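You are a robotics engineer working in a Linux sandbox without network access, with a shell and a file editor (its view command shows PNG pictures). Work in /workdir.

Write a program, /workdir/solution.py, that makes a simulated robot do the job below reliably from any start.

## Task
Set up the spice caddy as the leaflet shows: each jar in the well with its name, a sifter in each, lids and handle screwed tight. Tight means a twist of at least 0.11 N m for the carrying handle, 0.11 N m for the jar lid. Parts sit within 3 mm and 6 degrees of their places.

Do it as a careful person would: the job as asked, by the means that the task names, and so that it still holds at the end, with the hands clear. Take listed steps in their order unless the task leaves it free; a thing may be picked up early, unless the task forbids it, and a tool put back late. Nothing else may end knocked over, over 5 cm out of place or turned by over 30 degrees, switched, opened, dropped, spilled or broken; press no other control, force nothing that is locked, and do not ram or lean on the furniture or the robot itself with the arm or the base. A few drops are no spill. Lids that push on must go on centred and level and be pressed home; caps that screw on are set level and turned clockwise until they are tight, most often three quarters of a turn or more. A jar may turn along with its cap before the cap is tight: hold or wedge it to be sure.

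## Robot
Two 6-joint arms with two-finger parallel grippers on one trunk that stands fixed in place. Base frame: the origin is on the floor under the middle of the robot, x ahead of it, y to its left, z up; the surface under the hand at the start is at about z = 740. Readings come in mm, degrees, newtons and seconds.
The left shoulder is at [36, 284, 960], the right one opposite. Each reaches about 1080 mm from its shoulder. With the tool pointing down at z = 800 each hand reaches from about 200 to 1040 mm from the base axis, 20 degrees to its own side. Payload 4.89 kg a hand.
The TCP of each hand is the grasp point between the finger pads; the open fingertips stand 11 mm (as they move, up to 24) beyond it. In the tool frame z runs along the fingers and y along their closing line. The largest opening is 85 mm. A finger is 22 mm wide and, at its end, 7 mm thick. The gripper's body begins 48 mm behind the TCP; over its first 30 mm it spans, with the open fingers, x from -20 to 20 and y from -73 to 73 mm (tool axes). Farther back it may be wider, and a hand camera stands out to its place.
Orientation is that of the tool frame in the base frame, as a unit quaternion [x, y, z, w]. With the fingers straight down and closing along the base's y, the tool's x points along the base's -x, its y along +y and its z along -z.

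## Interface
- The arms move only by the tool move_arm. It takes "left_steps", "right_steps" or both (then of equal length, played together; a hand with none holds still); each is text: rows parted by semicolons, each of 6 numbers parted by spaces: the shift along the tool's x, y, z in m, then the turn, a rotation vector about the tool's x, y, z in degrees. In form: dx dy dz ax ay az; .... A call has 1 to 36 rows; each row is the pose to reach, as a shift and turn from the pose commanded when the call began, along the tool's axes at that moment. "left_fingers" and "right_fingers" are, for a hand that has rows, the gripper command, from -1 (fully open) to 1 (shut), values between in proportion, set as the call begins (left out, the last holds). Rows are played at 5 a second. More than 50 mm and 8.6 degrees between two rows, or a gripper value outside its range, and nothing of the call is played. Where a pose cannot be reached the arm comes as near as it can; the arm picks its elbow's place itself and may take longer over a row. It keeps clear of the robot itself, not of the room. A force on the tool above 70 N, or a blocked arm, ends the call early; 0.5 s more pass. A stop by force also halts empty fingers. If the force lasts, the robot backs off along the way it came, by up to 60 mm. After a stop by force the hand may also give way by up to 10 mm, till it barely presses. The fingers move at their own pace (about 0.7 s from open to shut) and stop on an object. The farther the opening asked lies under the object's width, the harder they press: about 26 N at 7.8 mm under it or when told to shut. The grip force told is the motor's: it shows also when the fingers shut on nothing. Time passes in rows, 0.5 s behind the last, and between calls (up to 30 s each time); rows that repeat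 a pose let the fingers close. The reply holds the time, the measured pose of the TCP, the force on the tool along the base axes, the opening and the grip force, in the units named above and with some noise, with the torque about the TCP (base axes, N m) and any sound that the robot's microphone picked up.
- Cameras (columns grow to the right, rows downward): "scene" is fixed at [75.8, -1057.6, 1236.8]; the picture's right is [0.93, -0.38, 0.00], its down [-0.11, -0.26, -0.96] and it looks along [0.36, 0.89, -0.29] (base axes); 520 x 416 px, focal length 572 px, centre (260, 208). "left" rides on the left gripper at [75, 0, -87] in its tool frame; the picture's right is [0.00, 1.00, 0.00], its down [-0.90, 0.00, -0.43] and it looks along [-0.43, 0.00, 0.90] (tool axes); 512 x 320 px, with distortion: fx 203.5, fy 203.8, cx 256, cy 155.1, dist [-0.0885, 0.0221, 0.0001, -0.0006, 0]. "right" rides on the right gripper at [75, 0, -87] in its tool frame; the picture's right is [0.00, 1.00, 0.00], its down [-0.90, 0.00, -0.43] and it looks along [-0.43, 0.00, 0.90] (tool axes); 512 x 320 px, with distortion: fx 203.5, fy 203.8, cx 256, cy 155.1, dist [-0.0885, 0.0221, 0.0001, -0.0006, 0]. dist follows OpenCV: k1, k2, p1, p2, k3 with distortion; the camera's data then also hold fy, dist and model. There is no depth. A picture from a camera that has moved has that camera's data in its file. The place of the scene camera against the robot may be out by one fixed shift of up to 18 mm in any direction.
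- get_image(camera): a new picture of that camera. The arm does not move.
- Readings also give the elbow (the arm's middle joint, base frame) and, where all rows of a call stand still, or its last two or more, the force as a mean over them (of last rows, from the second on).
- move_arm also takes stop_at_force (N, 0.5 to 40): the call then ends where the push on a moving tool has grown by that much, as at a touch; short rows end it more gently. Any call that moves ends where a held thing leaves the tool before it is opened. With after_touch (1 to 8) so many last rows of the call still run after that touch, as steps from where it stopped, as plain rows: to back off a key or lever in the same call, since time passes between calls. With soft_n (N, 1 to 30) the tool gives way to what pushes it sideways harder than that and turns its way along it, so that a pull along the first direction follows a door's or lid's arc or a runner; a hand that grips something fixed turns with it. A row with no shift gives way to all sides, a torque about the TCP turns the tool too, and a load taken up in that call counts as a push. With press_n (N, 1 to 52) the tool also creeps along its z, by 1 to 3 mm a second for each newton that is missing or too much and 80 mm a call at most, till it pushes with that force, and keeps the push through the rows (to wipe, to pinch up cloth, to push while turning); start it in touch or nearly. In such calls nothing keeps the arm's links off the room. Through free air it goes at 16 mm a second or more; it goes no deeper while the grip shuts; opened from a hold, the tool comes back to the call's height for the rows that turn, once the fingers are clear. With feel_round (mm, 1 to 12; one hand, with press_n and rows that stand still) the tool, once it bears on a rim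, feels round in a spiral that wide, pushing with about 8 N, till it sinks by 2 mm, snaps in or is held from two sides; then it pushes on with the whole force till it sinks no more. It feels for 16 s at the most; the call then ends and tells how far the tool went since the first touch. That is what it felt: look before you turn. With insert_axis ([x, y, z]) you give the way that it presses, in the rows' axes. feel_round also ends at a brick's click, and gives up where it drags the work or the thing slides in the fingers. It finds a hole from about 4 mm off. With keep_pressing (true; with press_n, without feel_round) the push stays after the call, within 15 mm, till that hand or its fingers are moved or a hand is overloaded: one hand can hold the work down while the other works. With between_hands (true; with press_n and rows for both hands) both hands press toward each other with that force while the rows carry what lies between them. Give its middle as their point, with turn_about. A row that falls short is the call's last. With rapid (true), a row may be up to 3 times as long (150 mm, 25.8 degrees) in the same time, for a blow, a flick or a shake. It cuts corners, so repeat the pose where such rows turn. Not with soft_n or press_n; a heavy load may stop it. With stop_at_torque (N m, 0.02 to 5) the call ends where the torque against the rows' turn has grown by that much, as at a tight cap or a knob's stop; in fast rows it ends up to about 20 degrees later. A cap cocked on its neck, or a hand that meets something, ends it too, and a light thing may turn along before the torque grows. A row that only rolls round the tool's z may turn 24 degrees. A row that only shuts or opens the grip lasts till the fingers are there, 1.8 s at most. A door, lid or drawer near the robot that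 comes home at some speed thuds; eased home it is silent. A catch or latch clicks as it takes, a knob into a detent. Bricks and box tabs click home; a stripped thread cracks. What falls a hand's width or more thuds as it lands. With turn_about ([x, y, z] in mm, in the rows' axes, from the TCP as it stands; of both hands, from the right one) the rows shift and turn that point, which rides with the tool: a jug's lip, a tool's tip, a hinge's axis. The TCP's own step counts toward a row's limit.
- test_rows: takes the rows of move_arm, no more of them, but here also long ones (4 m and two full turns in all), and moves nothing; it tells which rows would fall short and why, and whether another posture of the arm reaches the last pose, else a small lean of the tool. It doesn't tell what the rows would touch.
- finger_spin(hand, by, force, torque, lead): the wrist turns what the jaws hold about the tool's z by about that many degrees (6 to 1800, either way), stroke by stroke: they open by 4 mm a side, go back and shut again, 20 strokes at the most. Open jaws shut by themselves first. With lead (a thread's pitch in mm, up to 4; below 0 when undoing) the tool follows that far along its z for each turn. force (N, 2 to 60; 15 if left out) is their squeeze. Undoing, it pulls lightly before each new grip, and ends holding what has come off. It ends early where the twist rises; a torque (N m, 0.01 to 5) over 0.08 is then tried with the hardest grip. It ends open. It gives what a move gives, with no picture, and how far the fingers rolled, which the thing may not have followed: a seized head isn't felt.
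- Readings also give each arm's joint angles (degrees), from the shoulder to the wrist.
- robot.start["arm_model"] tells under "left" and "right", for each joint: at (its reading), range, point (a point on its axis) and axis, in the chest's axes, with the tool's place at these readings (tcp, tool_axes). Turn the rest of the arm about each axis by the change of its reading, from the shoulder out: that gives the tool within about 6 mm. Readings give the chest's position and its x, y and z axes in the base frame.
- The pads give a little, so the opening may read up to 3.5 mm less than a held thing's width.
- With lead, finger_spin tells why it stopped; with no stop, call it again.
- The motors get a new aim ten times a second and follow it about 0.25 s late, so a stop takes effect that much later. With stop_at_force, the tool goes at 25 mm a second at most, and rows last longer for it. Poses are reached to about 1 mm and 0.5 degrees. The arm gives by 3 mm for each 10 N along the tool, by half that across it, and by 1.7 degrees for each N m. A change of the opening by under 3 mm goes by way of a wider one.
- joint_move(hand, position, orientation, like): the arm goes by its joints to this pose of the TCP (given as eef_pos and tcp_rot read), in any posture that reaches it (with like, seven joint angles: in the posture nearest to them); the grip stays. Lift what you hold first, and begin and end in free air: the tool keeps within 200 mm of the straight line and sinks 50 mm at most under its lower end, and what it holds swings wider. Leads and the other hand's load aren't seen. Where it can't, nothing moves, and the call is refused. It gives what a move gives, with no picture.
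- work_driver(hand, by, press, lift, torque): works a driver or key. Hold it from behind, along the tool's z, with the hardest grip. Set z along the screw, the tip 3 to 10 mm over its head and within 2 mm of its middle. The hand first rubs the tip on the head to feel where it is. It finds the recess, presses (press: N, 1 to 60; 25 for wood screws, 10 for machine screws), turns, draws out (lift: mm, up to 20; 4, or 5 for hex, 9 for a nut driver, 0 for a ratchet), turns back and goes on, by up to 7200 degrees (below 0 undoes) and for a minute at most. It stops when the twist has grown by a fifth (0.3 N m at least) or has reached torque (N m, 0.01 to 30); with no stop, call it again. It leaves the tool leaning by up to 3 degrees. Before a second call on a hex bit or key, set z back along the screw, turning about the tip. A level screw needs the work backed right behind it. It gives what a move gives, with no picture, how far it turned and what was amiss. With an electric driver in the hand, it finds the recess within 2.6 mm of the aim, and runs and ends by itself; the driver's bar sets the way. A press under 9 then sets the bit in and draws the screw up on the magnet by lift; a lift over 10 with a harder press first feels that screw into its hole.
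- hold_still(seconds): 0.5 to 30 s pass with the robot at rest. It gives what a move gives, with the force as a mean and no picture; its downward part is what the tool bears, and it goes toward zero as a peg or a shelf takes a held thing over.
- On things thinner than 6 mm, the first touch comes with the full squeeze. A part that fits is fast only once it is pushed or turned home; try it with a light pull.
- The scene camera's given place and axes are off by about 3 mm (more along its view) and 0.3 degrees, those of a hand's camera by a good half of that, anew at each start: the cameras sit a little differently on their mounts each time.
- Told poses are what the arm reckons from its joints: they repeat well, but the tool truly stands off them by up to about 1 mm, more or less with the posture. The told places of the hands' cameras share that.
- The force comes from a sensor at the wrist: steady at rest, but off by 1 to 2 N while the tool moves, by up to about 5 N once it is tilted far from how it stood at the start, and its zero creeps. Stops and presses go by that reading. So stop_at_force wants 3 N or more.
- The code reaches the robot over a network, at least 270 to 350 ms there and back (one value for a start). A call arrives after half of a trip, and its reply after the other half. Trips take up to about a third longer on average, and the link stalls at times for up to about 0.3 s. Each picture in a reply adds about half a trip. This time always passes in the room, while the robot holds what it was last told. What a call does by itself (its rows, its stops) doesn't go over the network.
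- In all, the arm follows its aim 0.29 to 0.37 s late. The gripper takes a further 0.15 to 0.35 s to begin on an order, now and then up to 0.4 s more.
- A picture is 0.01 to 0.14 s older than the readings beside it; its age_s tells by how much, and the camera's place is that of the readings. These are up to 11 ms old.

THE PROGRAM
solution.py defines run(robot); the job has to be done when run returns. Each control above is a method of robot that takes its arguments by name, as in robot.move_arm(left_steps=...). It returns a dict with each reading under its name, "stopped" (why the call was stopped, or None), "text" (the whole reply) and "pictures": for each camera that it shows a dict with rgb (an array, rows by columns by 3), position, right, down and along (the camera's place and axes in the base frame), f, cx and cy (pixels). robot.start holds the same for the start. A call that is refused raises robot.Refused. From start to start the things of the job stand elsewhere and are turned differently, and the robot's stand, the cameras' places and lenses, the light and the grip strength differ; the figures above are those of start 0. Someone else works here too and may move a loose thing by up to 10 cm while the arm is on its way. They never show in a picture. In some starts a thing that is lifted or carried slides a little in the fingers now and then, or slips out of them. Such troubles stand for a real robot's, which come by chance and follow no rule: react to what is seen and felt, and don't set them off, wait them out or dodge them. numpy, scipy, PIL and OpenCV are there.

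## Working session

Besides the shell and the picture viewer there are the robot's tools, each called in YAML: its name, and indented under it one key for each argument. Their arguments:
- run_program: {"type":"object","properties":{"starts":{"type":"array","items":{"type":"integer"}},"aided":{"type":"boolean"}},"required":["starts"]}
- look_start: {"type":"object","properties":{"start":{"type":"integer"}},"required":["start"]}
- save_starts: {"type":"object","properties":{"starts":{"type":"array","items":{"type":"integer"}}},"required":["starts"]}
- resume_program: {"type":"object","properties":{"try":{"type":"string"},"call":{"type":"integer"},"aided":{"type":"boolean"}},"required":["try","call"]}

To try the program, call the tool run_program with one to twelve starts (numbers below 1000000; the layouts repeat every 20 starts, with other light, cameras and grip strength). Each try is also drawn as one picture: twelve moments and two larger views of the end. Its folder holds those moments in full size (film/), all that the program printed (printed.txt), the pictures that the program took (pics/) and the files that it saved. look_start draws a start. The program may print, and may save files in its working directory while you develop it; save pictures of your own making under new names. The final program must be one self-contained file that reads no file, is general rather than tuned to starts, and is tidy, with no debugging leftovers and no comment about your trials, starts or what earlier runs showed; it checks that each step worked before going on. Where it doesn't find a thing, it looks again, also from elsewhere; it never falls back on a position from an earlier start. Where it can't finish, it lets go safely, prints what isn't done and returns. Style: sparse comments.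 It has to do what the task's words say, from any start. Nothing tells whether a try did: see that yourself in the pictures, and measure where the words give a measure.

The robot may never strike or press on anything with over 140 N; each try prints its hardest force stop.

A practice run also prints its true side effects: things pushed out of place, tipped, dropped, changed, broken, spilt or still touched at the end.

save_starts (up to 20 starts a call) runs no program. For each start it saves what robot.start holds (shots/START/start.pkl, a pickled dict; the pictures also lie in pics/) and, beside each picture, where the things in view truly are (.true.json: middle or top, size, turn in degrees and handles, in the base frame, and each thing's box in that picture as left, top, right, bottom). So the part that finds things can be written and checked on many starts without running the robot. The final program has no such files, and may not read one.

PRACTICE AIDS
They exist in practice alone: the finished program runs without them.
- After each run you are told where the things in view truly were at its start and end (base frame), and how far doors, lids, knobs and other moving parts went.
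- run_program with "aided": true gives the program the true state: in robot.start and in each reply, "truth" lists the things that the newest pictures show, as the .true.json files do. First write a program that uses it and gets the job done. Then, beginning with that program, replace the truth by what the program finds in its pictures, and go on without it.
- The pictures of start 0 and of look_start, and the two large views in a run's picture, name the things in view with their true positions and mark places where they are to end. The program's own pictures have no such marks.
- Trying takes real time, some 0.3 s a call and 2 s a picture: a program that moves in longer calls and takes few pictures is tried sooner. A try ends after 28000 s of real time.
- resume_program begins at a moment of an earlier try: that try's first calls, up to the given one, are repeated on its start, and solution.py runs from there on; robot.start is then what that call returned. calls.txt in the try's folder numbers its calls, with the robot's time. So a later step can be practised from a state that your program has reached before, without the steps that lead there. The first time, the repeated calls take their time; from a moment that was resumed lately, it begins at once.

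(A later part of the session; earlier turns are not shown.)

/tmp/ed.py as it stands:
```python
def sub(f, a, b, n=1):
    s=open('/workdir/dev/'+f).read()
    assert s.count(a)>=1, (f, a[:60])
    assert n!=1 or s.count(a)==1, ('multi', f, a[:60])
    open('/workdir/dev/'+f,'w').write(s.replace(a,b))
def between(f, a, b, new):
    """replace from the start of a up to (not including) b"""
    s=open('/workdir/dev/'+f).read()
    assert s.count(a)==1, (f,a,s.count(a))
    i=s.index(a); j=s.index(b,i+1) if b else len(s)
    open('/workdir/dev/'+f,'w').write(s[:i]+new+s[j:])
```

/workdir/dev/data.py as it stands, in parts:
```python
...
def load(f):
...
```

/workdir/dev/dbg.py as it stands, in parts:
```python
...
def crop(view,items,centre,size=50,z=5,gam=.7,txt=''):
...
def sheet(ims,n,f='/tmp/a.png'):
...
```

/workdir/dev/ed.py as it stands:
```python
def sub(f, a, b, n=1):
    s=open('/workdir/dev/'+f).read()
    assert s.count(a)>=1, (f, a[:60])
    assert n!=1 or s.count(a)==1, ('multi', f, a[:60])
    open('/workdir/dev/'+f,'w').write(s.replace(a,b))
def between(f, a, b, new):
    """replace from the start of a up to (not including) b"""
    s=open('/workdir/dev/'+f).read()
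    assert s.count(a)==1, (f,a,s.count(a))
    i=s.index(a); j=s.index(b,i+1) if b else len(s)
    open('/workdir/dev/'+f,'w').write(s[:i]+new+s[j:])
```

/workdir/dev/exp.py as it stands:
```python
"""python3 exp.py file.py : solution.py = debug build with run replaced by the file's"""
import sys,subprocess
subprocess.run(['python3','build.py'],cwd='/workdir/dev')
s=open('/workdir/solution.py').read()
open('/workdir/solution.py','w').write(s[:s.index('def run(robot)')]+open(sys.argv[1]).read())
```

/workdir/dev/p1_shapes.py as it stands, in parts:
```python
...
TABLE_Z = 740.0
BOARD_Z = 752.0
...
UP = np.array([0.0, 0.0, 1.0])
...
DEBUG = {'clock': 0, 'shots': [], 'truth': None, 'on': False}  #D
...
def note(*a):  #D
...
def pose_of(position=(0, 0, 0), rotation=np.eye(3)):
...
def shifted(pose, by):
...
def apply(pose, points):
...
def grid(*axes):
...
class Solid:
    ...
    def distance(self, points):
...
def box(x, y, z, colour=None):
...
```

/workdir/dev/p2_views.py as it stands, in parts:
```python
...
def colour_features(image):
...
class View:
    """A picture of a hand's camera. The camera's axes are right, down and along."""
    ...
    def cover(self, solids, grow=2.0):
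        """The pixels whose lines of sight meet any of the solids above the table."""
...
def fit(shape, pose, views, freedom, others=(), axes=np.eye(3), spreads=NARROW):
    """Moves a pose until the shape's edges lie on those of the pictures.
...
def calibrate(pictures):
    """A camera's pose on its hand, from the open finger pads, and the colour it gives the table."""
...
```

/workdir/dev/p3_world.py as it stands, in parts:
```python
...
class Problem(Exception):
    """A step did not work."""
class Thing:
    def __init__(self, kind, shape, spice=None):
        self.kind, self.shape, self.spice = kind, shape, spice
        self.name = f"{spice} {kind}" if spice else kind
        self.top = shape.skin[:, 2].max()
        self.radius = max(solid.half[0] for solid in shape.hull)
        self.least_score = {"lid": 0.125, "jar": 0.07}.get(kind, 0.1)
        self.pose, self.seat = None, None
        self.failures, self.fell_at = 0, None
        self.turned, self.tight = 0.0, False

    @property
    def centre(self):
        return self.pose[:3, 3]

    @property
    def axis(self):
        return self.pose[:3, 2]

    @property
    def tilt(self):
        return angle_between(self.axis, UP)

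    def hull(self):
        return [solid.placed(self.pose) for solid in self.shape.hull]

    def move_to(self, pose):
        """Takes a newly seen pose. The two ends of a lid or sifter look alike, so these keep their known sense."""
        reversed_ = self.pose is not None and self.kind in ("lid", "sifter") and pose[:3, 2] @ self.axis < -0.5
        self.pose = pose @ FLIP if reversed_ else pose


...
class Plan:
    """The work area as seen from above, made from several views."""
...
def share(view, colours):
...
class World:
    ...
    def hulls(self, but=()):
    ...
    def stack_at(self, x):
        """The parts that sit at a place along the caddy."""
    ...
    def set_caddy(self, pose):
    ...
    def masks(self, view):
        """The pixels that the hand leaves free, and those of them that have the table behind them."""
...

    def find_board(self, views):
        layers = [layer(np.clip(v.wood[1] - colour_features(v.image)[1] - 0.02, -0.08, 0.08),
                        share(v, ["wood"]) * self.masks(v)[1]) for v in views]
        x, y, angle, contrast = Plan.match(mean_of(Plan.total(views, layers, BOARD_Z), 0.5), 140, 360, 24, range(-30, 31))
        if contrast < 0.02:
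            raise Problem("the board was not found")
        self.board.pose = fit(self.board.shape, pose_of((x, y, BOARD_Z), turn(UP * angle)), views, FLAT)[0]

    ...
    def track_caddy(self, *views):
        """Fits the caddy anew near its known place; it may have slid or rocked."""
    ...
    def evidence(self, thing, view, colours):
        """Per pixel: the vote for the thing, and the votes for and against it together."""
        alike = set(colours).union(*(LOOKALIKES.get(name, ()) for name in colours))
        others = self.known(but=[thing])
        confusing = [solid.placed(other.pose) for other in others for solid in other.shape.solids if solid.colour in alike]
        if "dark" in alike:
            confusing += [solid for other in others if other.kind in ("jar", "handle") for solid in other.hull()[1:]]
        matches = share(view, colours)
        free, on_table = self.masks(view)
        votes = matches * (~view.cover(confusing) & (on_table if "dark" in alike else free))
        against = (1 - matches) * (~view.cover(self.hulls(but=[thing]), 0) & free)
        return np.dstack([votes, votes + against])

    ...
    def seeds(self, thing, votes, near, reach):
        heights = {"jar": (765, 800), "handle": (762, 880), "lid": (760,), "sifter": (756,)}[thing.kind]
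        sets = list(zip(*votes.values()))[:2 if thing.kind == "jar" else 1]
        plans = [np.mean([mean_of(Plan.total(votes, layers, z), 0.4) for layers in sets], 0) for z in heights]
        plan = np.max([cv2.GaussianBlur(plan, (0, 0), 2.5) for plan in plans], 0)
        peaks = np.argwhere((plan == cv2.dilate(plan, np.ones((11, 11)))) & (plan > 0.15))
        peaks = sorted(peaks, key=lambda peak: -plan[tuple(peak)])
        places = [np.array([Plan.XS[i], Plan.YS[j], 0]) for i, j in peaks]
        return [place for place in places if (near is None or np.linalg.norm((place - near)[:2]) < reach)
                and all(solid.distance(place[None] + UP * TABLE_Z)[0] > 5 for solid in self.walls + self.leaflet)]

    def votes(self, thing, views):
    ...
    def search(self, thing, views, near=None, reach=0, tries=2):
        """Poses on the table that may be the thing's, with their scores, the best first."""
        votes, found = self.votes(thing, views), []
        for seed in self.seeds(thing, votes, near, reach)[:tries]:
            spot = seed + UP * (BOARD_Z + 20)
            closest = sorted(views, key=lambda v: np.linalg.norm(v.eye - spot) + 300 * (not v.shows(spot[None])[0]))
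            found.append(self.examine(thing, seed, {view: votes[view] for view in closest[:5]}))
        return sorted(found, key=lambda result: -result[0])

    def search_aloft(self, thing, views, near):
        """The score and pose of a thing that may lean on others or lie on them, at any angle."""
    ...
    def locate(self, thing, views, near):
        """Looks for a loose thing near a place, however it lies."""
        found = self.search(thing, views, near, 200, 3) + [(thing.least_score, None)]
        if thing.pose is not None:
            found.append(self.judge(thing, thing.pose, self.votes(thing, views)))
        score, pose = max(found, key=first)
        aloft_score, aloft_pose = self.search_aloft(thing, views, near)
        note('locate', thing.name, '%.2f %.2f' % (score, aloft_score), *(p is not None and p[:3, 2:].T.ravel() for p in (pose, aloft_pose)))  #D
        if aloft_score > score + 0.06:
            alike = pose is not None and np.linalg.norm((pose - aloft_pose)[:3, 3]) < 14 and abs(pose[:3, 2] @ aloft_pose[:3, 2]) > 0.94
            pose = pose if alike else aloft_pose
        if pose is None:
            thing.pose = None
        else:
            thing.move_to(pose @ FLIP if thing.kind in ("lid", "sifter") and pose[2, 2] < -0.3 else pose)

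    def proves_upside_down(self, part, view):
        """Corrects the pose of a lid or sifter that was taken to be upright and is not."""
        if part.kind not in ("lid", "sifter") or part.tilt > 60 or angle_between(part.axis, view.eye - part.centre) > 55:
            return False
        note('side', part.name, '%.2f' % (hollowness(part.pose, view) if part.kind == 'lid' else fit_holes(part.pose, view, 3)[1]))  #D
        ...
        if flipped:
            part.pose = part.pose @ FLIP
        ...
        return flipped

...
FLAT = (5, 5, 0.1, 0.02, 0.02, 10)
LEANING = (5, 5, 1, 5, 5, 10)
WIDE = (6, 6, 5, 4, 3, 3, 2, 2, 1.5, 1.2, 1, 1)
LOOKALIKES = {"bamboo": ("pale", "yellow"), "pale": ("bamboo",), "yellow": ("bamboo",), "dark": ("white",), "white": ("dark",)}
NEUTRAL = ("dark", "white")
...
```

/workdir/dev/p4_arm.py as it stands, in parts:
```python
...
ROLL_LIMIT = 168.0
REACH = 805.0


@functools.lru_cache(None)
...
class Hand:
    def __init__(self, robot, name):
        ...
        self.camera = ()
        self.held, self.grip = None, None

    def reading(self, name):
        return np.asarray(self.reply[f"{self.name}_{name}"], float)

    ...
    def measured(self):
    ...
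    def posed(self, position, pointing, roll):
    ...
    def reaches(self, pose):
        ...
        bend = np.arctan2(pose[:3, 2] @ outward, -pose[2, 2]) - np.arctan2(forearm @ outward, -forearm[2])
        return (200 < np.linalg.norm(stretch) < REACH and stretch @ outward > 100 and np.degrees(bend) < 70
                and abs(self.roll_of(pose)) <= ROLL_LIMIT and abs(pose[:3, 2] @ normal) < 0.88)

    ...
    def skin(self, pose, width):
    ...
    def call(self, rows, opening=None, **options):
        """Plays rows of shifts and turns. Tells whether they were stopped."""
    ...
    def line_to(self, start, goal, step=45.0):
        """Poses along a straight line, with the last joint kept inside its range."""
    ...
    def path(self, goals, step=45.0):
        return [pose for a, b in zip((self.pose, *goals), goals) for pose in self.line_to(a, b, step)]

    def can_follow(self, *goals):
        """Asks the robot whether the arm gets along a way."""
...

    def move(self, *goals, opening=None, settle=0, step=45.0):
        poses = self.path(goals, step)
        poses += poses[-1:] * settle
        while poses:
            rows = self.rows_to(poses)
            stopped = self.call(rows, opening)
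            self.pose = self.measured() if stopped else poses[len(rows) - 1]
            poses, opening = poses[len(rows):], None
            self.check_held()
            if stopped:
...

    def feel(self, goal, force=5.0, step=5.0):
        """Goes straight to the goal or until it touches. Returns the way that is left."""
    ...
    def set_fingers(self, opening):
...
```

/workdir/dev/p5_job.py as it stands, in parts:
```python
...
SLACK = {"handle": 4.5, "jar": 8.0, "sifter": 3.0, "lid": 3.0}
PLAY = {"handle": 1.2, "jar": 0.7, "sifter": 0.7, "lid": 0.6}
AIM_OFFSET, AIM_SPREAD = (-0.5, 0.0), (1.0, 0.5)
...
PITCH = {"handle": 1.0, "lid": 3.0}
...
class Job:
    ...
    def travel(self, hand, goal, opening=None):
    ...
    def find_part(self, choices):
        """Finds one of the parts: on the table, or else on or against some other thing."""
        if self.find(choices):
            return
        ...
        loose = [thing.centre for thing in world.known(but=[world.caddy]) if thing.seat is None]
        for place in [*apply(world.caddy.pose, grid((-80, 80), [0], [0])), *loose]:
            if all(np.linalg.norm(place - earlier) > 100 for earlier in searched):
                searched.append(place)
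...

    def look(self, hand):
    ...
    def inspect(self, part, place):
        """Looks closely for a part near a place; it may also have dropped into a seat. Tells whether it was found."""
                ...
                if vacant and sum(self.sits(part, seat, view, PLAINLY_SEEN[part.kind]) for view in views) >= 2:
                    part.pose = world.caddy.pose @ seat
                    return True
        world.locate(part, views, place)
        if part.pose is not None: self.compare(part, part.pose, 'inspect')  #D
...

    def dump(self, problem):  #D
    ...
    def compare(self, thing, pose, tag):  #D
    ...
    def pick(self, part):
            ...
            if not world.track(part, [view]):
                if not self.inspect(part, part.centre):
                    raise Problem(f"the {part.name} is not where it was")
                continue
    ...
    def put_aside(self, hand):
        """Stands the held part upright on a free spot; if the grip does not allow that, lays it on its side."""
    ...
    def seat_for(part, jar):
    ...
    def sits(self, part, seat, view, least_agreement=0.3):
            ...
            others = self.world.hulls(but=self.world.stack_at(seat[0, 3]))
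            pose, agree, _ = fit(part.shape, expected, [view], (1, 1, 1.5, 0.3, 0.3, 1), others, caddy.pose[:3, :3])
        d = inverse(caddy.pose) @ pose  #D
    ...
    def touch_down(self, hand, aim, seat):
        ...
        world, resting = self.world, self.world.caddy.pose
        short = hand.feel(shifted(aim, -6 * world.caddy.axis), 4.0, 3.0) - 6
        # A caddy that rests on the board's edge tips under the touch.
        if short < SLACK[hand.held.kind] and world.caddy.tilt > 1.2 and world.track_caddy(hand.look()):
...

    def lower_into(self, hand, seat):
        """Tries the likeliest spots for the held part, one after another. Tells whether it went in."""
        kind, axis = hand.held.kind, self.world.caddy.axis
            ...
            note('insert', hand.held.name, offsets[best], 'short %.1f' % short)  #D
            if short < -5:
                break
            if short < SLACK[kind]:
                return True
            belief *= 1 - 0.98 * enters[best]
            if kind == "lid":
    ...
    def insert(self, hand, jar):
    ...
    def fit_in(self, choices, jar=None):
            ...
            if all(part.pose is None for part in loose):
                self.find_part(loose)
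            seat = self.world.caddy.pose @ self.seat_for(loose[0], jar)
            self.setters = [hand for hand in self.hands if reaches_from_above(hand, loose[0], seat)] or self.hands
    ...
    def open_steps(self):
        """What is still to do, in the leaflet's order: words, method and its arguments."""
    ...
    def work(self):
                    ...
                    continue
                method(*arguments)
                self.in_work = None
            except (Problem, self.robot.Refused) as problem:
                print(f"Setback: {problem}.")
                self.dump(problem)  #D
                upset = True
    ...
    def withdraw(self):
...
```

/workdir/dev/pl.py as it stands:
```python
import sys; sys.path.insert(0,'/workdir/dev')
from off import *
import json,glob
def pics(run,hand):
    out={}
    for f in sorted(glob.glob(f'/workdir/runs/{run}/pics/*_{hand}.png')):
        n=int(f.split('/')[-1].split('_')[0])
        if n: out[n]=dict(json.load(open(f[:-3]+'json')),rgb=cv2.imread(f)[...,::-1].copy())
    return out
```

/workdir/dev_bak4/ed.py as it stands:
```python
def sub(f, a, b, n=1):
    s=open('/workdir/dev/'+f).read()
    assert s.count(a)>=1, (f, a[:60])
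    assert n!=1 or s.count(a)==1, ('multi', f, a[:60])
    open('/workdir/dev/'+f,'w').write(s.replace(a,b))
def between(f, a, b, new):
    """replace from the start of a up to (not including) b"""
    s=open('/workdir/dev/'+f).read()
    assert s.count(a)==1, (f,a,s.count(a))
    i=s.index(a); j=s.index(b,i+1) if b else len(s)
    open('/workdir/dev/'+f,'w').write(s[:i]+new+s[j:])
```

run_program:
  starts: [0,22]
  aided: true

```text
start 0: the program ran to its end; ended at 254 s after 134 calls; force stops 0; side effects: none; picture: runs/024_start0/film.png
truly, at the start (base frame, mm): spice caddy middle [575.0, 75.0, 775.0], turned -90.0 degrees; paprika jar middle [703.0, -18.0, 802.0], turned -177.0 degrees; sifter insert middle [534.0, 460.0, 747.0], turned -118.0 degrees; chives jar middle [630.0, -195.0, 802.0], turned 62.0 degrees; sifter insert middle [625.0, 463.0, 747.0], turned 75.0 degrees; garlic jar middle [740.0, 50.0, 802.0], turned 24.0 degrees; sifter insert middle [468.0, 325.0, 747.0], turned 82.0 degrees; pepper jar middle [661.0, 265.0, 802.0], turned 59.0 degrees; sifter insert middle [714.0, 398.0, 759.0], turned -11.0 degrees; carrying handle middle [717.0, -117.0, 827.0], turned -3.0 degrees; jar lid middle [477.0, 3.0, 758.0], turned -168.0 degrees; jar lid middle [723.0, -210.0, 764.0], turned -110.0 degrees; jar lid middle [653.0, -300.0, 759.0], turned 31.0 degrees; jar lid middle [486.0, -67.0, 761.0], turned -16.0 degrees; short walnut board middle [635.0, 75.0, 752.0], turned -90.0 degrees; spice caddy leaflet middle [907.0, 126.0, 873.0], turned -88.0 degrees
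truly, at the end (base frame, mm): spice caddy middle [575.0, 75.0, 775.0], turned -90.0 degrees; paprika jar middle [703.0, -18.0, 802.0], turned -177.0 degrees; sifter insert middle [534.0, 460.0, 747.0], turned -118.0 degrees; chives jar middle [630.0, -195.0, 802.0], turned 62.0 degrees; sifter insert middle [625.0, 463.0, 747.0], turned 75.0 degrees; garlic jar middle [740.0, 50.0, 802.0], turned 24.0 degrees; sifter insert middle [468.0, 325.0, 747.0], turned 82.0 degrees; pepper jar middle [661.0, 265.0, 802.0], turned 58.0 degrees; sifter insert middle [714.0, 398.0, 759.0], turned -11.0 degrees; carrying handle middle [717.0, -117.0, 827.0], turned -3.0 degrees; jar lid middle [477.0, 3.0, 758.0], turned -168.0 degrees; jar lid middle [723.0, -210.0, 764.0], turned -110.0 degrees; jar lid middle [653.0, -300.0, 759.0], turned 31.0 degrees; jar lid middle [486.0, -67.0, 761.0], turned -16.0 degrees
chives jar 0.6 [-0.9, -0.8, -0.7, -0.8, -0.8]
chives jar 1.5 [-0.6, -0.7, -0.6, -0.4, -0.7]
touch [ 0.4 -0.3  0.9]
lifted 8 0.6 [-1.3, -1.4, -1.3, -1.3, -1.2]
lifted 8 1.5 [-1.2, -1.2, -1.3, -1.0, -1.6]
empty 0.6 [-0.3, 0.1, -0.2, -0.3, -0.1]
empty 1.5 [-0.3, -0.5, -0.1, -0.4, -0.1]
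empty up 0.6 [-0.4, -0.2, -0.3, -0.6, -0.2]
empty up 1.5 [-0.4, 0.2, -0.5, -0.7, -0.3]
pepper jar 0.6 [-1.1, -1.2, -1.3, -0.9, -1.0]
pepper jar 1.5 [-1.0, -1.0, -1.2, -0.9, -0.9]
touch [-0.1 -0.2  0.4]
lifted 8 0.6 [-1.5, -1.2, -1.2, -1.6, -1.4]
lifted 8 1.5 [-1.3, -1.1, -0.8, -0.9, -1.0]
empty 0.6 [-0.5, -0.5, -0.4, -0.3, -0.3]
empty 1.5 [-0.3, -0.4, 0.0, 0.0, -0.4]
empty up 0.6 [-0.1, -0.1, -0.2, -0.2, -0.5]
empty up 1.5 [-0.7, -0.4, -0.3, -0.4, -0.5]
330 208.42061836616327 True True
310 187.2017717040526 False True
290 165.87961991112778 False True
270 144.47396638591783 False False
250 123.05324430322376 False False
230 101.81537886912781 False False

start 22: the program ran to its end; ended at 248 s after 134 calls; force stops 0; side effects: none; picture: runs/024_start22/film.png
truly, at the start (base frame, mm): spice caddy middle [516.0, 30.0, 771.0], turned 19.0 degrees; paprika jar middle [780.0, 245.0, 802.0], turned 50.0 degrees; sifter insert middle [530.0, 340.0, 750.0], turned 159.0 degrees; chives jar middle [792.0, -184.0, 802.0], turned 164.0 degrees; sifter insert middle [608.0, 290.0, 759.0], turned 91.0 degrees; garlic jar middle [805.0, 171.0, 802.0], turned 1.0 degrees; sifter insert middle [756.0, 383.0, 759.0], turned -165.0 degrees; pepper jar middle [745.0, 70.0, 802.0], turned -90.0 degrees; sifter insert middle [626.0, 406.0, 747.0], turned -161.0 degrees; carrying handle middle [764.0, -5.0, 827.0], turned 109.0 degrees; jar lid middle [510.0, -259.0, 752.0], turned -130.0 degrees; jar lid middle [846.0, -255.0, 758.0], turned 23.0 degrees; jar lid middle [673.0, -366.0, 752.0], turned -2.0 degrees; jar lid middle [618.0, -299.0, 764.0], turned 26.0 degrees
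truly, at the end (base frame, mm): spice caddy middle [516.0, 30.0, 771.0], turned 19.0 degrees; paprika jar middle [780.0, 245.0, 802.0], turned 50.0 degrees; sifter insert middle [530.0, 340.0, 750.0], turned 159.0 degrees; chives jar middle [793.0, -184.0, 802.0], turned 164.0 degrees; sifter insert middle [608.0, 290.0, 759.0], turned 91.0 degrees; garlic jar middle [805.0, 171.0, 802.0], turned 1.0 degrees; sifter insert middle [756.0, 383.0, 759.0], turned -165.0 degrees; pepper jar middle [745.0, 70.0, 802.0], turned -90.0 degrees; sifter insert middle [626.0, 406.0, 747.0], turned -161.0 degrees; carrying handle middle [764.0, -5.0, 827.0], turned 109.0 degrees; jar lid middle [510.0, -259.0, 752.0], turned -130.0 degrees; jar lid middle [846.0, -255.0, 758.0], turned 23.0 degrees; jar lid middle [673.0, -366.0, 752.0], turned -2.0 degrees; jar lid middle [618.0, -299.0, 764.0], turned 26.0 degrees
chives jar 0.6 [-1.1, -1.0, -1.0, -0.8, -1.1]
chives jar 1.5 [-1.0, -1.0, -1.2, -0.9, -1.0]
touch [-0.1 -0.3  1.1]
lifted 8 0.6 [-1.2, -0.8, -0.9, -1.0, -0.9]
lifted 8 1.5 [-0.8, -0.6, -0.8, -0.7, -0.6]
empty 0.6 [-0.5, -0.2, -0.3, -0.1, -0.4]
empty 1.5 [-0.4, 0.1, 0.0, -0.1, -0.4]
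empty up 0.6 [-0.4, -0.5, -0.6, -0.5, -0.4]
empty up 1.5 [-0.3, -0.2, -0.5, -0.4, -0.3]
pepper jar 0.6 [-0.9, -0.8, -1.2, -1.1, -0.9]
pepper jar 1.5 [-0.9, -1.1, -1.2, -1.3, -1.9]
touch [0.0 0.1 0.4]
lifted 8 0.6 [-0.7, -0.3, -0.1, -0.3, -0.3]
lifted 8 1.5 [-0.7, -0.3, -0.5, -0.2, -0.5]
empty 0.6 [1.0, 0.9, 0.6, 0.3, 1.0]
empty 1.5 [1.0, 1.2, 0.9, 1.2, 1.3]
empty up 0.6 [-0.2, -0.4, -0.2, 0.2, 0.3]
empty up 1.5 [0.4, 0.4, 0.6, 0.7, 0.6]
330 208.42061836616324 True True
310 187.2017717040526 False True
290 165.87961991112778 False True
270 144.47396638591783 False False
250 123.05324430322376 False False
230 101.81537886912781 False False
```

```bash
cd /workdir/dev; cat > /tmp/e3.py <<'EOF'
import sys; sys.path.insert(0,"/workdir/dev")
from ed import *
f='p5_job.py'
sub(f,'''        short = hand.feel(shifted(aim, -6 * world.caddy.axis), 4.0, 3.0) - 6
''','''        short = hand.feel(shifted(aim, -OVERTRAVEL * world.caddy.axis), 4.0, 3.0) - OVERTRAVEL
''')
sub(f,'''PLAY = {''','''OVERTRAVEL = 13.0
PLAY = {''')
sub(f,'''    def lower_into(self, hand, seat):
''','''    def has_caught(self, hand, seat):
        """Lifts the held part a little. Tells whether the jar or caddy under it comes along."""
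        world, stack = self.world, self.world.stack_at(seat[0, 3])
        host, axis = stack[0] if stack else world.caddy, world.caddy.axis
        hand.move(shifted(hand.pose, 16 * axis), settle=2, step=8)
        view, others = hand.look(), world.hulls(but=[host, *stack])
        stays, follows = (fit(host.shape, shifted(host.pose, rise * axis), [view], SEATED, others)[1] for rise in (0, 15))
        note('caught?', hand.held.name, '%.2f %.2f' % (stays, follows))  #D
        self.compare(host, host.pose, 'host')  #D
        return follows > stays + 0.08

    def lower_into(self, hand, seat):
''')
sub(f,'''            if short < -5:
                break
            if short < SLACK[kind]:
                return True
''','''            if 1 - OVERTRAVEL < short < SLACK[kind]:
                return True
            if self.has_caught(hand, seat):
                hand.feel(shifted(hand.pose, -19 * axis), 4.0, 3.0)
                return True
            if short < 0:
                break
''')
sub(f,'''[view], (1, 1, 1.5, 0.3, 0.3, 1), others, caddy.pose[:3, :3])''','''[view], SEATED, others, caddy.pose[:3, :3])''')
sub('p3_world.py','''LEANING = (''','''SEATED = (1, 1, 1.5, 0.3, 0.3, 1)
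LEANING = (''')
sub(f,'''                    part.pose = world.caddy.pose @ seat
                    return True
''','''                    # What has caught on its thread stays there, unless turning it keeps failing.
                    part.pose, part.seat = world.caddy.pose @ seat, seat if part.kind in PITCH and part.failures < 4 else None
                    return True
''')
sub(f,'''                if not self.inspect(part, part.centre):
''','''                if not self.inspect(part, part.centre) or part.seat is not None:
''')
sub(f,'''                self.find_part(loose)
''','''                return self.find_part(loose)
''')
sub(f,'''                method(*arguments)
                self.in_work = None
''','''                method(*arguments)
                self.in_work = None
                for hand in self.hands:
                    hand.guard = {}
''')
sub(f,'''        """Finds one of the parts: on the table, or else on or against some other thing."""''',
'''        """Finds one of the parts: on the table, or else on the side table, or on or against some other thing."""''')
sub(f,'''        for place in [*apply(world.caddy.pose, grid((-80, 80), [0], [0])), *loose]:
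''','''        aside = grid((450, 740), [world.limits[0, 1] - 90], [TABLE_Z]) if choices[0].is_disc else []
        for place in [*aside, *apply(world.caddy.pose, grid((-80, 80), [0], [0])), *loose]:
''')
f='p4_arm.py'
sub(f,'''        self.held, self.grip = None, None

''','''        self.held, self.grip = None, None
        self.guard = {}

''')
sub(f,'''        return [pose for a, b in zip((self.pose, *goals), goals) for pose in self.line_to(a, b, step)]
''','''        return [pose for a, b in zip((self.pose, *goals), goals)
                for pose in self.line_to(a, b, min(step, DOWNWARD_STEP) if b[2, 3] < a[2, 3] - 20 else step)]
''')
sub(f,'''REACH = 805.0
''','''REACH = 805.0
DOWNWARD_STEP = 25.0
''')
sub(f,'''            stopped = self.call(rows, opening)
            self.pose = self.measured() if stopped else poses[len(rows) - 1]
            poses, opening = poses[len(rows):], None
''','''            stopped = self.call(rows, opening, **self.guard)
            self.pose = self.measured() if stopped else poses[len(rows) - 1]
            poses, opening = poses[len(rows):], None
            if self.reply["stopped"]:
                self.guard = {"stop_at_force": 15}
''')
sub(f,'''    def move(self, *goals, opening=None, settle=0, step=45.0):
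''','''    def move(self, *goals, opening=None, settle=0, step=45.0):
        """Goes through free air. Once it has met something there, it goes slowly and stops at a touch."""
''')
sub(f,'''(200 < np.linalg.norm(stretch) < REACH''','''(180 < np.linalg.norm(stretch) < REACH''')
f='p3_world.py'
sub(f,'''        self.top = shape.skin[:, 2].max()
''','''        self.is_disc = kind in ("lid", "sifter")
        self.top = shape.skin[:, 2].max()
''')
sub(f,'''self.pose is not None and self.kind in ("lid", "sifter") and''','''self.pose is not None and self.is_disc and''')
sub(f,'''if thing.kind in ("lid", "sifter") and''','''if thing.is_disc and''')
sub(f,'''if part.kind not in ("lid", "sifter") or''','''if not part.is_disc or''')
sub(f,'''    def find_board(self, views):''','''    @property
    def side_table(self):
        (_, right), (back, _) = self.limits
        return box((back - 705, back), (right - 300, right + 6), (TABLE_Z - 3, TABLE_Z + 1))

    def on_side_table(self, view):
        """The pixels that are lighter or darker than the grey side table behind them."""
        over, light = self.masks(view)[0] & view.cover([self.side_table], 0), colour_features(view.image)[2]
        grey = over & (share(view, NEUTRAL) > 0.5)
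        return over & (np.abs(light - np.median(light[grey])) > 0.25) if grey.any() else grey

    def find_board(self, views):''')
sub(f,'''        free, on_table = self.masks(view)
''','''        free, on_table = self.masks(view)
        if thing.is_disc:
            on_table = on_table | self.on_side_table(view)
''')
sub(f,'''        places = [np.array([Plan.XS[i], Plan.YS[j], 0]) for i, j in peaks]
        return [place for place in places if (near is None or np.linalg.norm((place - near)[:2]) < reach)
                and all(solid.distance(place[None] + UP * TABLE_Z)[0] > 5 for solid in self.walls + self.leaflet)]
''','''        places = np.array([(Plan.XS[i], Plan.YS[j], TABLE_Z) for i, j in peaks]).reshape(-1, 3)
        on_table = np.all([solid.distance(places) > 5 for solid in self.walls + self.leaflet], 0)
        if near is None:
            return places[on_table]
        rolled_aside = thing.is_disc & (self.side_table.distance(places) < 0)
        return places[(on_table | rolled_aside) & (np.linalg.norm((places - near)[:, :2], axis=1) < reach)]
''')
sub(f,'''            spot = seed + UP * (BOARD_Z + 20)
''','''            spot = seed + UP * 32
''')
EOF
python3 /tmp/e3.py; grep -n "seed" p3_world.py; cat > /tmp/t6.py <<'EOF'
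import sys; sys.path.insert(0,'/workdir/dev')
from pl import *
import time
def side(run,keys,layout,show=None):
    P=pics(run,'right'); K=list(P); cam=calibrate(list(P.values())[:6])
    V=[View(P[k if k>10 else K[k]],85,*cam) for k in keys]
    w0=pickle.load(open(f'/tmp/w{layout}.pkl','rb')); w=World()
    w.limits,w.walls,w.leaflet,w.board.pose,w.caddy.pose=w0.limits,w0.walls,w0.leaflet,w0.board.pose,w0.caddy.pose
    out=[]
    for part in (w.sifters[0],w.lids[0]):
        for x in (450,740):
            near=np.array([x,w.limits[0,1]-90,740])
            f=[r for r in w.search(part,V,near,200,3) if r[1][1,3]<w.limits[0,1]+10]; a=w.search_aloft(part,V,near)
            out.append('%s %s | %.2f %s'%(part.name[0],[('%.2f'%s,p[:2,3].round().astype(int).tolist()) for s,p in f[:1]],a[0],a[1] is not None and a[1][:3,3].round().astype(int).tolist()))
    print(run,w.limits[0,1],*out,sep='\n   ',flush=True)
    if show is not None:
        for v in V: show.append(np.maximum(v.image[...,::-1]*.6,w.evidence(w.lids[0],v,NEUTRAL)[...,:1]*np.array([0,255,255])).astype(np.uint8))
ims=[]
side('023_start65',(331,334,355),5,ims)
side('023_start69',(3,4,5),9,ims)
side('023_start62',(3,4,5),2)
side('023_start74',(3,4,5),14)
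sheet(ims,3)
EOF
python3 /tmp/t6.py
```

```text
246:    def seeds(self, thing, votes, near, reach):
266:        for seed in self.seeds(thing, votes, near, reach)[:tries]:
267:            spot = seed + UP * 32
269:            found.append(self.examine(thing, seed, {view: votes[view] for view in closest[:5]}))
317:    def examine(self, thing, seed, votes):
325:        for group in self.rests(thing, seed):
326:            rough = sorted((best_place(r, seed - r @ mark, thing.radius / 3.5) for r in group), key=first)
023_start65
   -538.0
   s [('0.45', [350, -563])] | 0.45 [350, -562, 748]
   s [('0.01', [922, -605])] | 0.03 [860, -552, 758]
   l [('0.18', [357, -550])] | 0.21 [351, -554, 753]
   l [('0.08', [710, -554])] | 0.13 [828, -555, 767]
023_start69
   -638.0
   s [('0.04', [472, -717])] | 0.09 [486, -726, 747]
   s [('0.04', [735, -687])] | 0.06 [743, -682, 768]
   l [('0.05', [496, -711])] | 0.10 [483, -735, 762]
   l [('0.05', [728, -691])] | 0.13 [731, -698, 756]
023_start62
   -586.0
   s [('0.05', [549, -657])] | 0.12 [546, -681, 747]
   s [('0.05', [549, -657])] | 0.03 [763, -662, 755]
   l [('0.02', [549, -647])] | 0.10 [548, -668, 762]
   l [('0.05', [776, -645])] | 0.10 [775, -650, 765]
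023_start74
   -586.0
   s [('0.03', [564, -687])] | 0.09 [487, -676, 747]
   s [('0.03', [564, -687])] | 0.04 [753, -646, 751]
   l [('0.02', [500, -651])] | 0.09 [496, -665, 754]
   l [('0.01', [566, -676])] | 0.11 [743, -659, 766]
```

View /tmp/a.png

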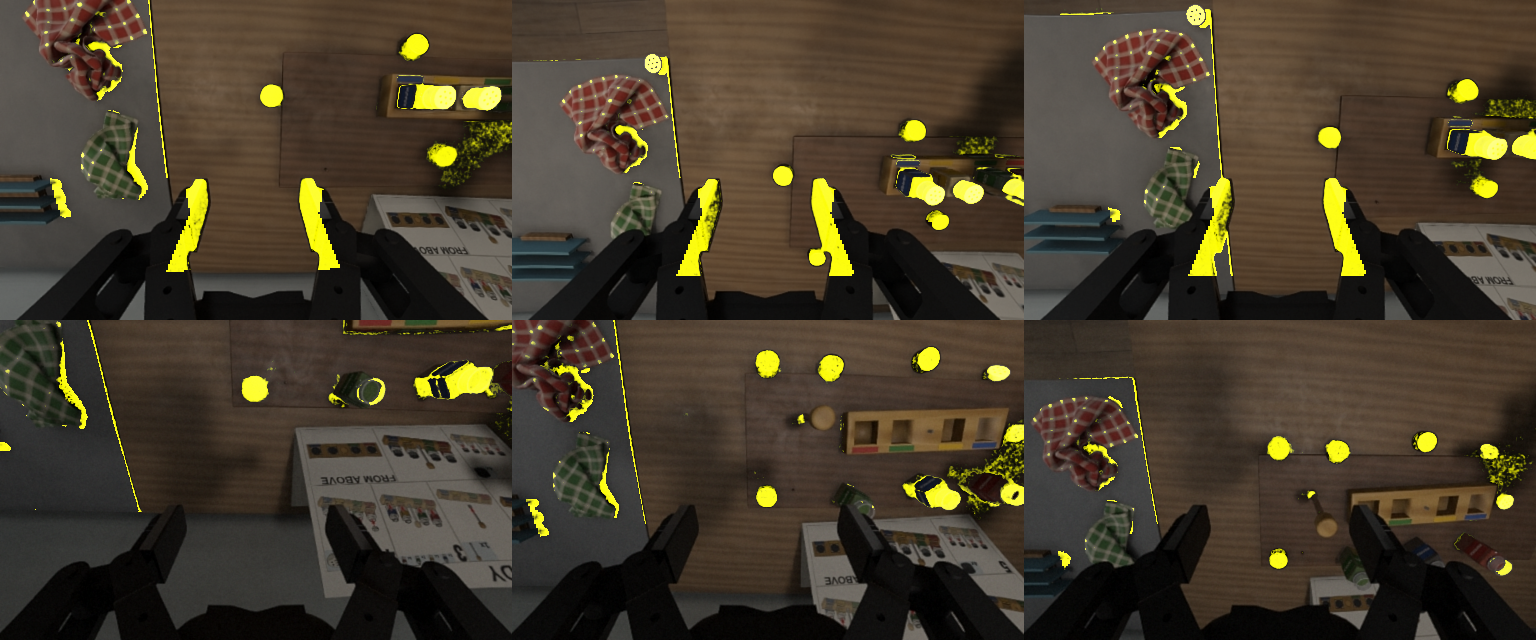

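```bash
cd /workdir; cat > /tmp/t7.py <<'EOF'
import sys; sys.path.insert(0,'/workdir/dev')
from pl import *
w0=pickle.load(open('/tmp/w5.pkl','rb')); w=World()
w.limits,w.walls,w.leaflet,w.board.pose=w0.limits,w0.walls,w0.leaflet,w0.board.pose
for a,b in zip(w.lids,w0.lids): a.pose=b.pose
w.handle.seat=pose_of(UP*75.5)
for jar in w.jars: jar.seat=Job.seat_for(jar,jar)
for jar,s in zip(w.jars[:3],w.sifters): s.seat=Job.seat_for(s,jar)
w.set_caddy(w0.caddy.pose)
ims=[]
for hand,keys,y in (('left',(358,361,363),155),('right',(366,368,370),-5),('left',(439,441,443),155),('left',(446,448,450),193),('right',(560,562,564),-49)):
    P=pics('023_start65',hand); cam=calibrate(list(P.values())[:6])
    V=[View(P[k],85,*cam) for k in keys]; w.track_caddy(*V)
    if keys[0]==439:
        l=min(w.lids,key=lambda l:abs(l.centre[0]-481)); l.pose=pose_of((420,-28,752))
    part=w.sifters[3]; near=np.array([575 if keys[0]<445 else 550,y,787])
    f=w.search(part,V,near,200,3); a=w.search_aloft(part,V,near)
    print(keys,[('%.2f'%s,p[:3,3].round()) for s,p in f],'%.2f'%a[0],a[1][:3,3].round(),a[1][:3,2])
    ims+=[crop(v,[(part.shape,a[1])],a[1][:3,3],40,3,.8,str(keys[0])) for v in V]
sheet(ims,6)
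EOF
python3 /tmp/t7.py; grep -h "locate" runs/02[0-2]*/log.txt | awk '{print $3,$4,$5,$6}' | sed 's/\[.*//' | awk '$NF>$(NF-1)+0.06' | sort | uniq | tr '\n' ';'
```

```text
(358, 361, 363) [('0.06', array([707.00,  73.00, 769.00])), ('-0.00', array([558.00, 196.00, 759.00])), ('-0.00', array([543.00, 194.00, 769.00]))] 0.00 [700.00  73.00 769.00] [0.32 0.09 0.94]
(366, 368, 370) [('0.05', array([707.00,  71.00, 769.00])), ('-0.00', array([552.00, -51.00, 759.00])), ('-0.00', array([572.00,  42.00, 759.00]))] 0.00 [703.00  74.00 761.00] [-0.50 -0.19  0.84]
(439, 441, 443) [('0.00', array([701.00,  73.00, 769.00])), ('-0.00', array([558.00, 192.00, 759.00])), ('-0.00', array([533.00, 195.00, 759.00]))] 0.01 [714.00  74.00 768.00] [ 0.97 -0.06  0.24]
(446, 448, 450) [('-0.00', array([574.00, 194.00, 759.00])), ('-0.00', array([560.00, 143.00, 759.00])), ('-0.02', array([513.00, 347.00, 759.00]))] 0.19 [690.00  77.00 782.00] [-0.31 -0.06  0.95]
(560, 562, 564) [('-0.00', array([552.00, -40.00, 759.00]))] 0.32 [544.00 -46.00 793.00] [-0.99  0.01 -0.12]
chives jar 0.08 0.16;chives jar 0.08 0.17;chives jar 0.08 0.26;chives jar 0.09 0.18;handle 0.16 0.28 ;lid 0.12 0.07 False;lid 0.21 0.34 ;paprika jar 0.07 0.14;sifter 0.31 0.38 ;sifter 0.48 0.55 ;sifter 0.48 0.58 ;
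```

View /tmp/a.png

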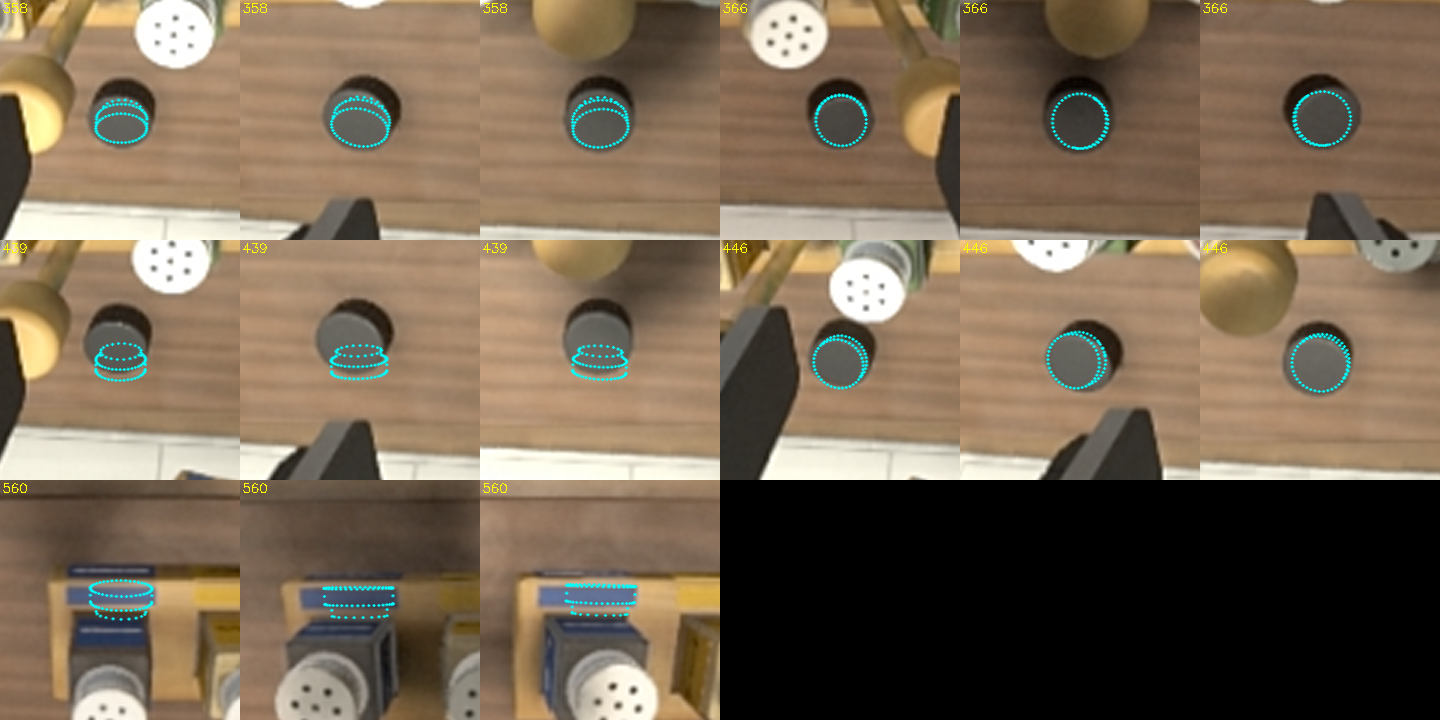

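```bash
cd /workdir/dev; python3 - <<'EOF'
import sys; sys.path.insert(0,"/workdir/dev")
from ed import *
sub('p3_world.py','''LOOKALIKES = {"bamboo": ("pale", "yellow"), "pale": ("bamboo",), "yellow": ("bamboo",), "dark": ("white",), "white": ("dark",)}''',
'''LOOKALIKES = {"bamboo": ("pale", "yellow"), "pale": ("bamboo",), "yellow": ("bamboo",), "dark": ("white", "blue")}''')
EOF
grep -n "LOOKALIKES" p*.py | cut -c1-150
cat > x_t.py <<'EOF'
def run(robot):
    import pickle
    DEBUG['on']=True
    job=Job(robot);w=job.world;rng=np.random.default_rng(int(abs(robot.start['left_eef_pos'][0])*10)+int(robot.start['pictures']['left']['rgb'].sum()%1000))
    aside={'handle':0,'jar':0,'sifter':1,'lid':1}
    wrong={'handle':[6],'jar':[10],'sifter':[5,-6],'lid':[6,-8,4]}
    blind={'handle':int(rng.random()<.5),'jar':0,'sifter':1,'lid':1}
    orig,low,sits=job.insert,job.lower_into,job.sits
    def insert(hand,jar):
        part=hand.held;k=part.kind
        if aside[k] and not part.failures:
            if hand.name=='left':
                if k=='lid': return orig(hand,jar)
                job.setters=[job.hands[1]]; job.put_aside(hand); hand=job.pick(part)
                if hand.name=='left': return orig(hand,jar)
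            aside[k]-=1; p0=hand.pose
            x=w.limits[1,0]-rng.uniform(250,660)
            spot=np.array([x,w.limits[0,1]-rng.uniform(25,45),790])
            g=hand.posed(spot,-UP,0)
            if hand.reaches(g):
                job.travel(hand,g);note('INJECT aside',part.name,spot)
                hand.set_fingers(75);hand.held=None;part.fell_at=p0[:3,3]
                raise Problem('injected: rolled aside')
        return orig(hand,jar)
    def lower_into(hand,seat):
        k=hand.held.kind
        if wrong[k]:
            d=wrong[k].pop(0);note('INJECT slide',k,d);hand.grip=shifted(hand.grip,-UP*d)
        elif k in('lid','sifter') and rng.random()<.6:
            note('INJECT offset');hand.grip=shifted(hand.grip,(rng.choice([-2.2,2.2]),0,0))
        return low(hand,seat)
    def sits2(part,seat,view,*a):
        r=sits(part,seat,view,*a)
        if not a and r and blind[part.kind] and not part.turned:
            blind[part.kind]-=1;note('INJECT blind');return False
        return r
    job.insert,job.lower_into,job.sits=insert,lower_into,sits2
    try: job.work();job.withdraw()
    finally: pickle.dump(DEBUG['shots'],open('shots.pkl','wb'))
    todo = [step[0] for step in job.open_steps()]
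    print(f"Not done: {'; '.join(todo)}." if todo else "The spice caddy is set up.")
EOF
python3 exp.py x_t.py
```

```text
p3_world.py:210:        alike = set(colours).union(*(LOOKALIKES.get(name, ()) for name in colours))
p3_world.py:432:LOOKALIKES = {"bamboo": ("pale", "yellow"), "pale": ("bamboo",), "yellow": ("bamboo",), "dark": ("white", "blue")}
p3_world.py:439:    **{f"{spice} jar": {(LABELS[spice], CONTENTS[spice], *LOOKALIKES.get(CONTENTS[spice], ())):
p3_world.py:441:                        (LABELS[spice], *LOOKALIKES.get(LABELS[spice], ())): probes(box((-21, 21), (-21, 21), (-10, 12)))} for spice i
2054 lines
```

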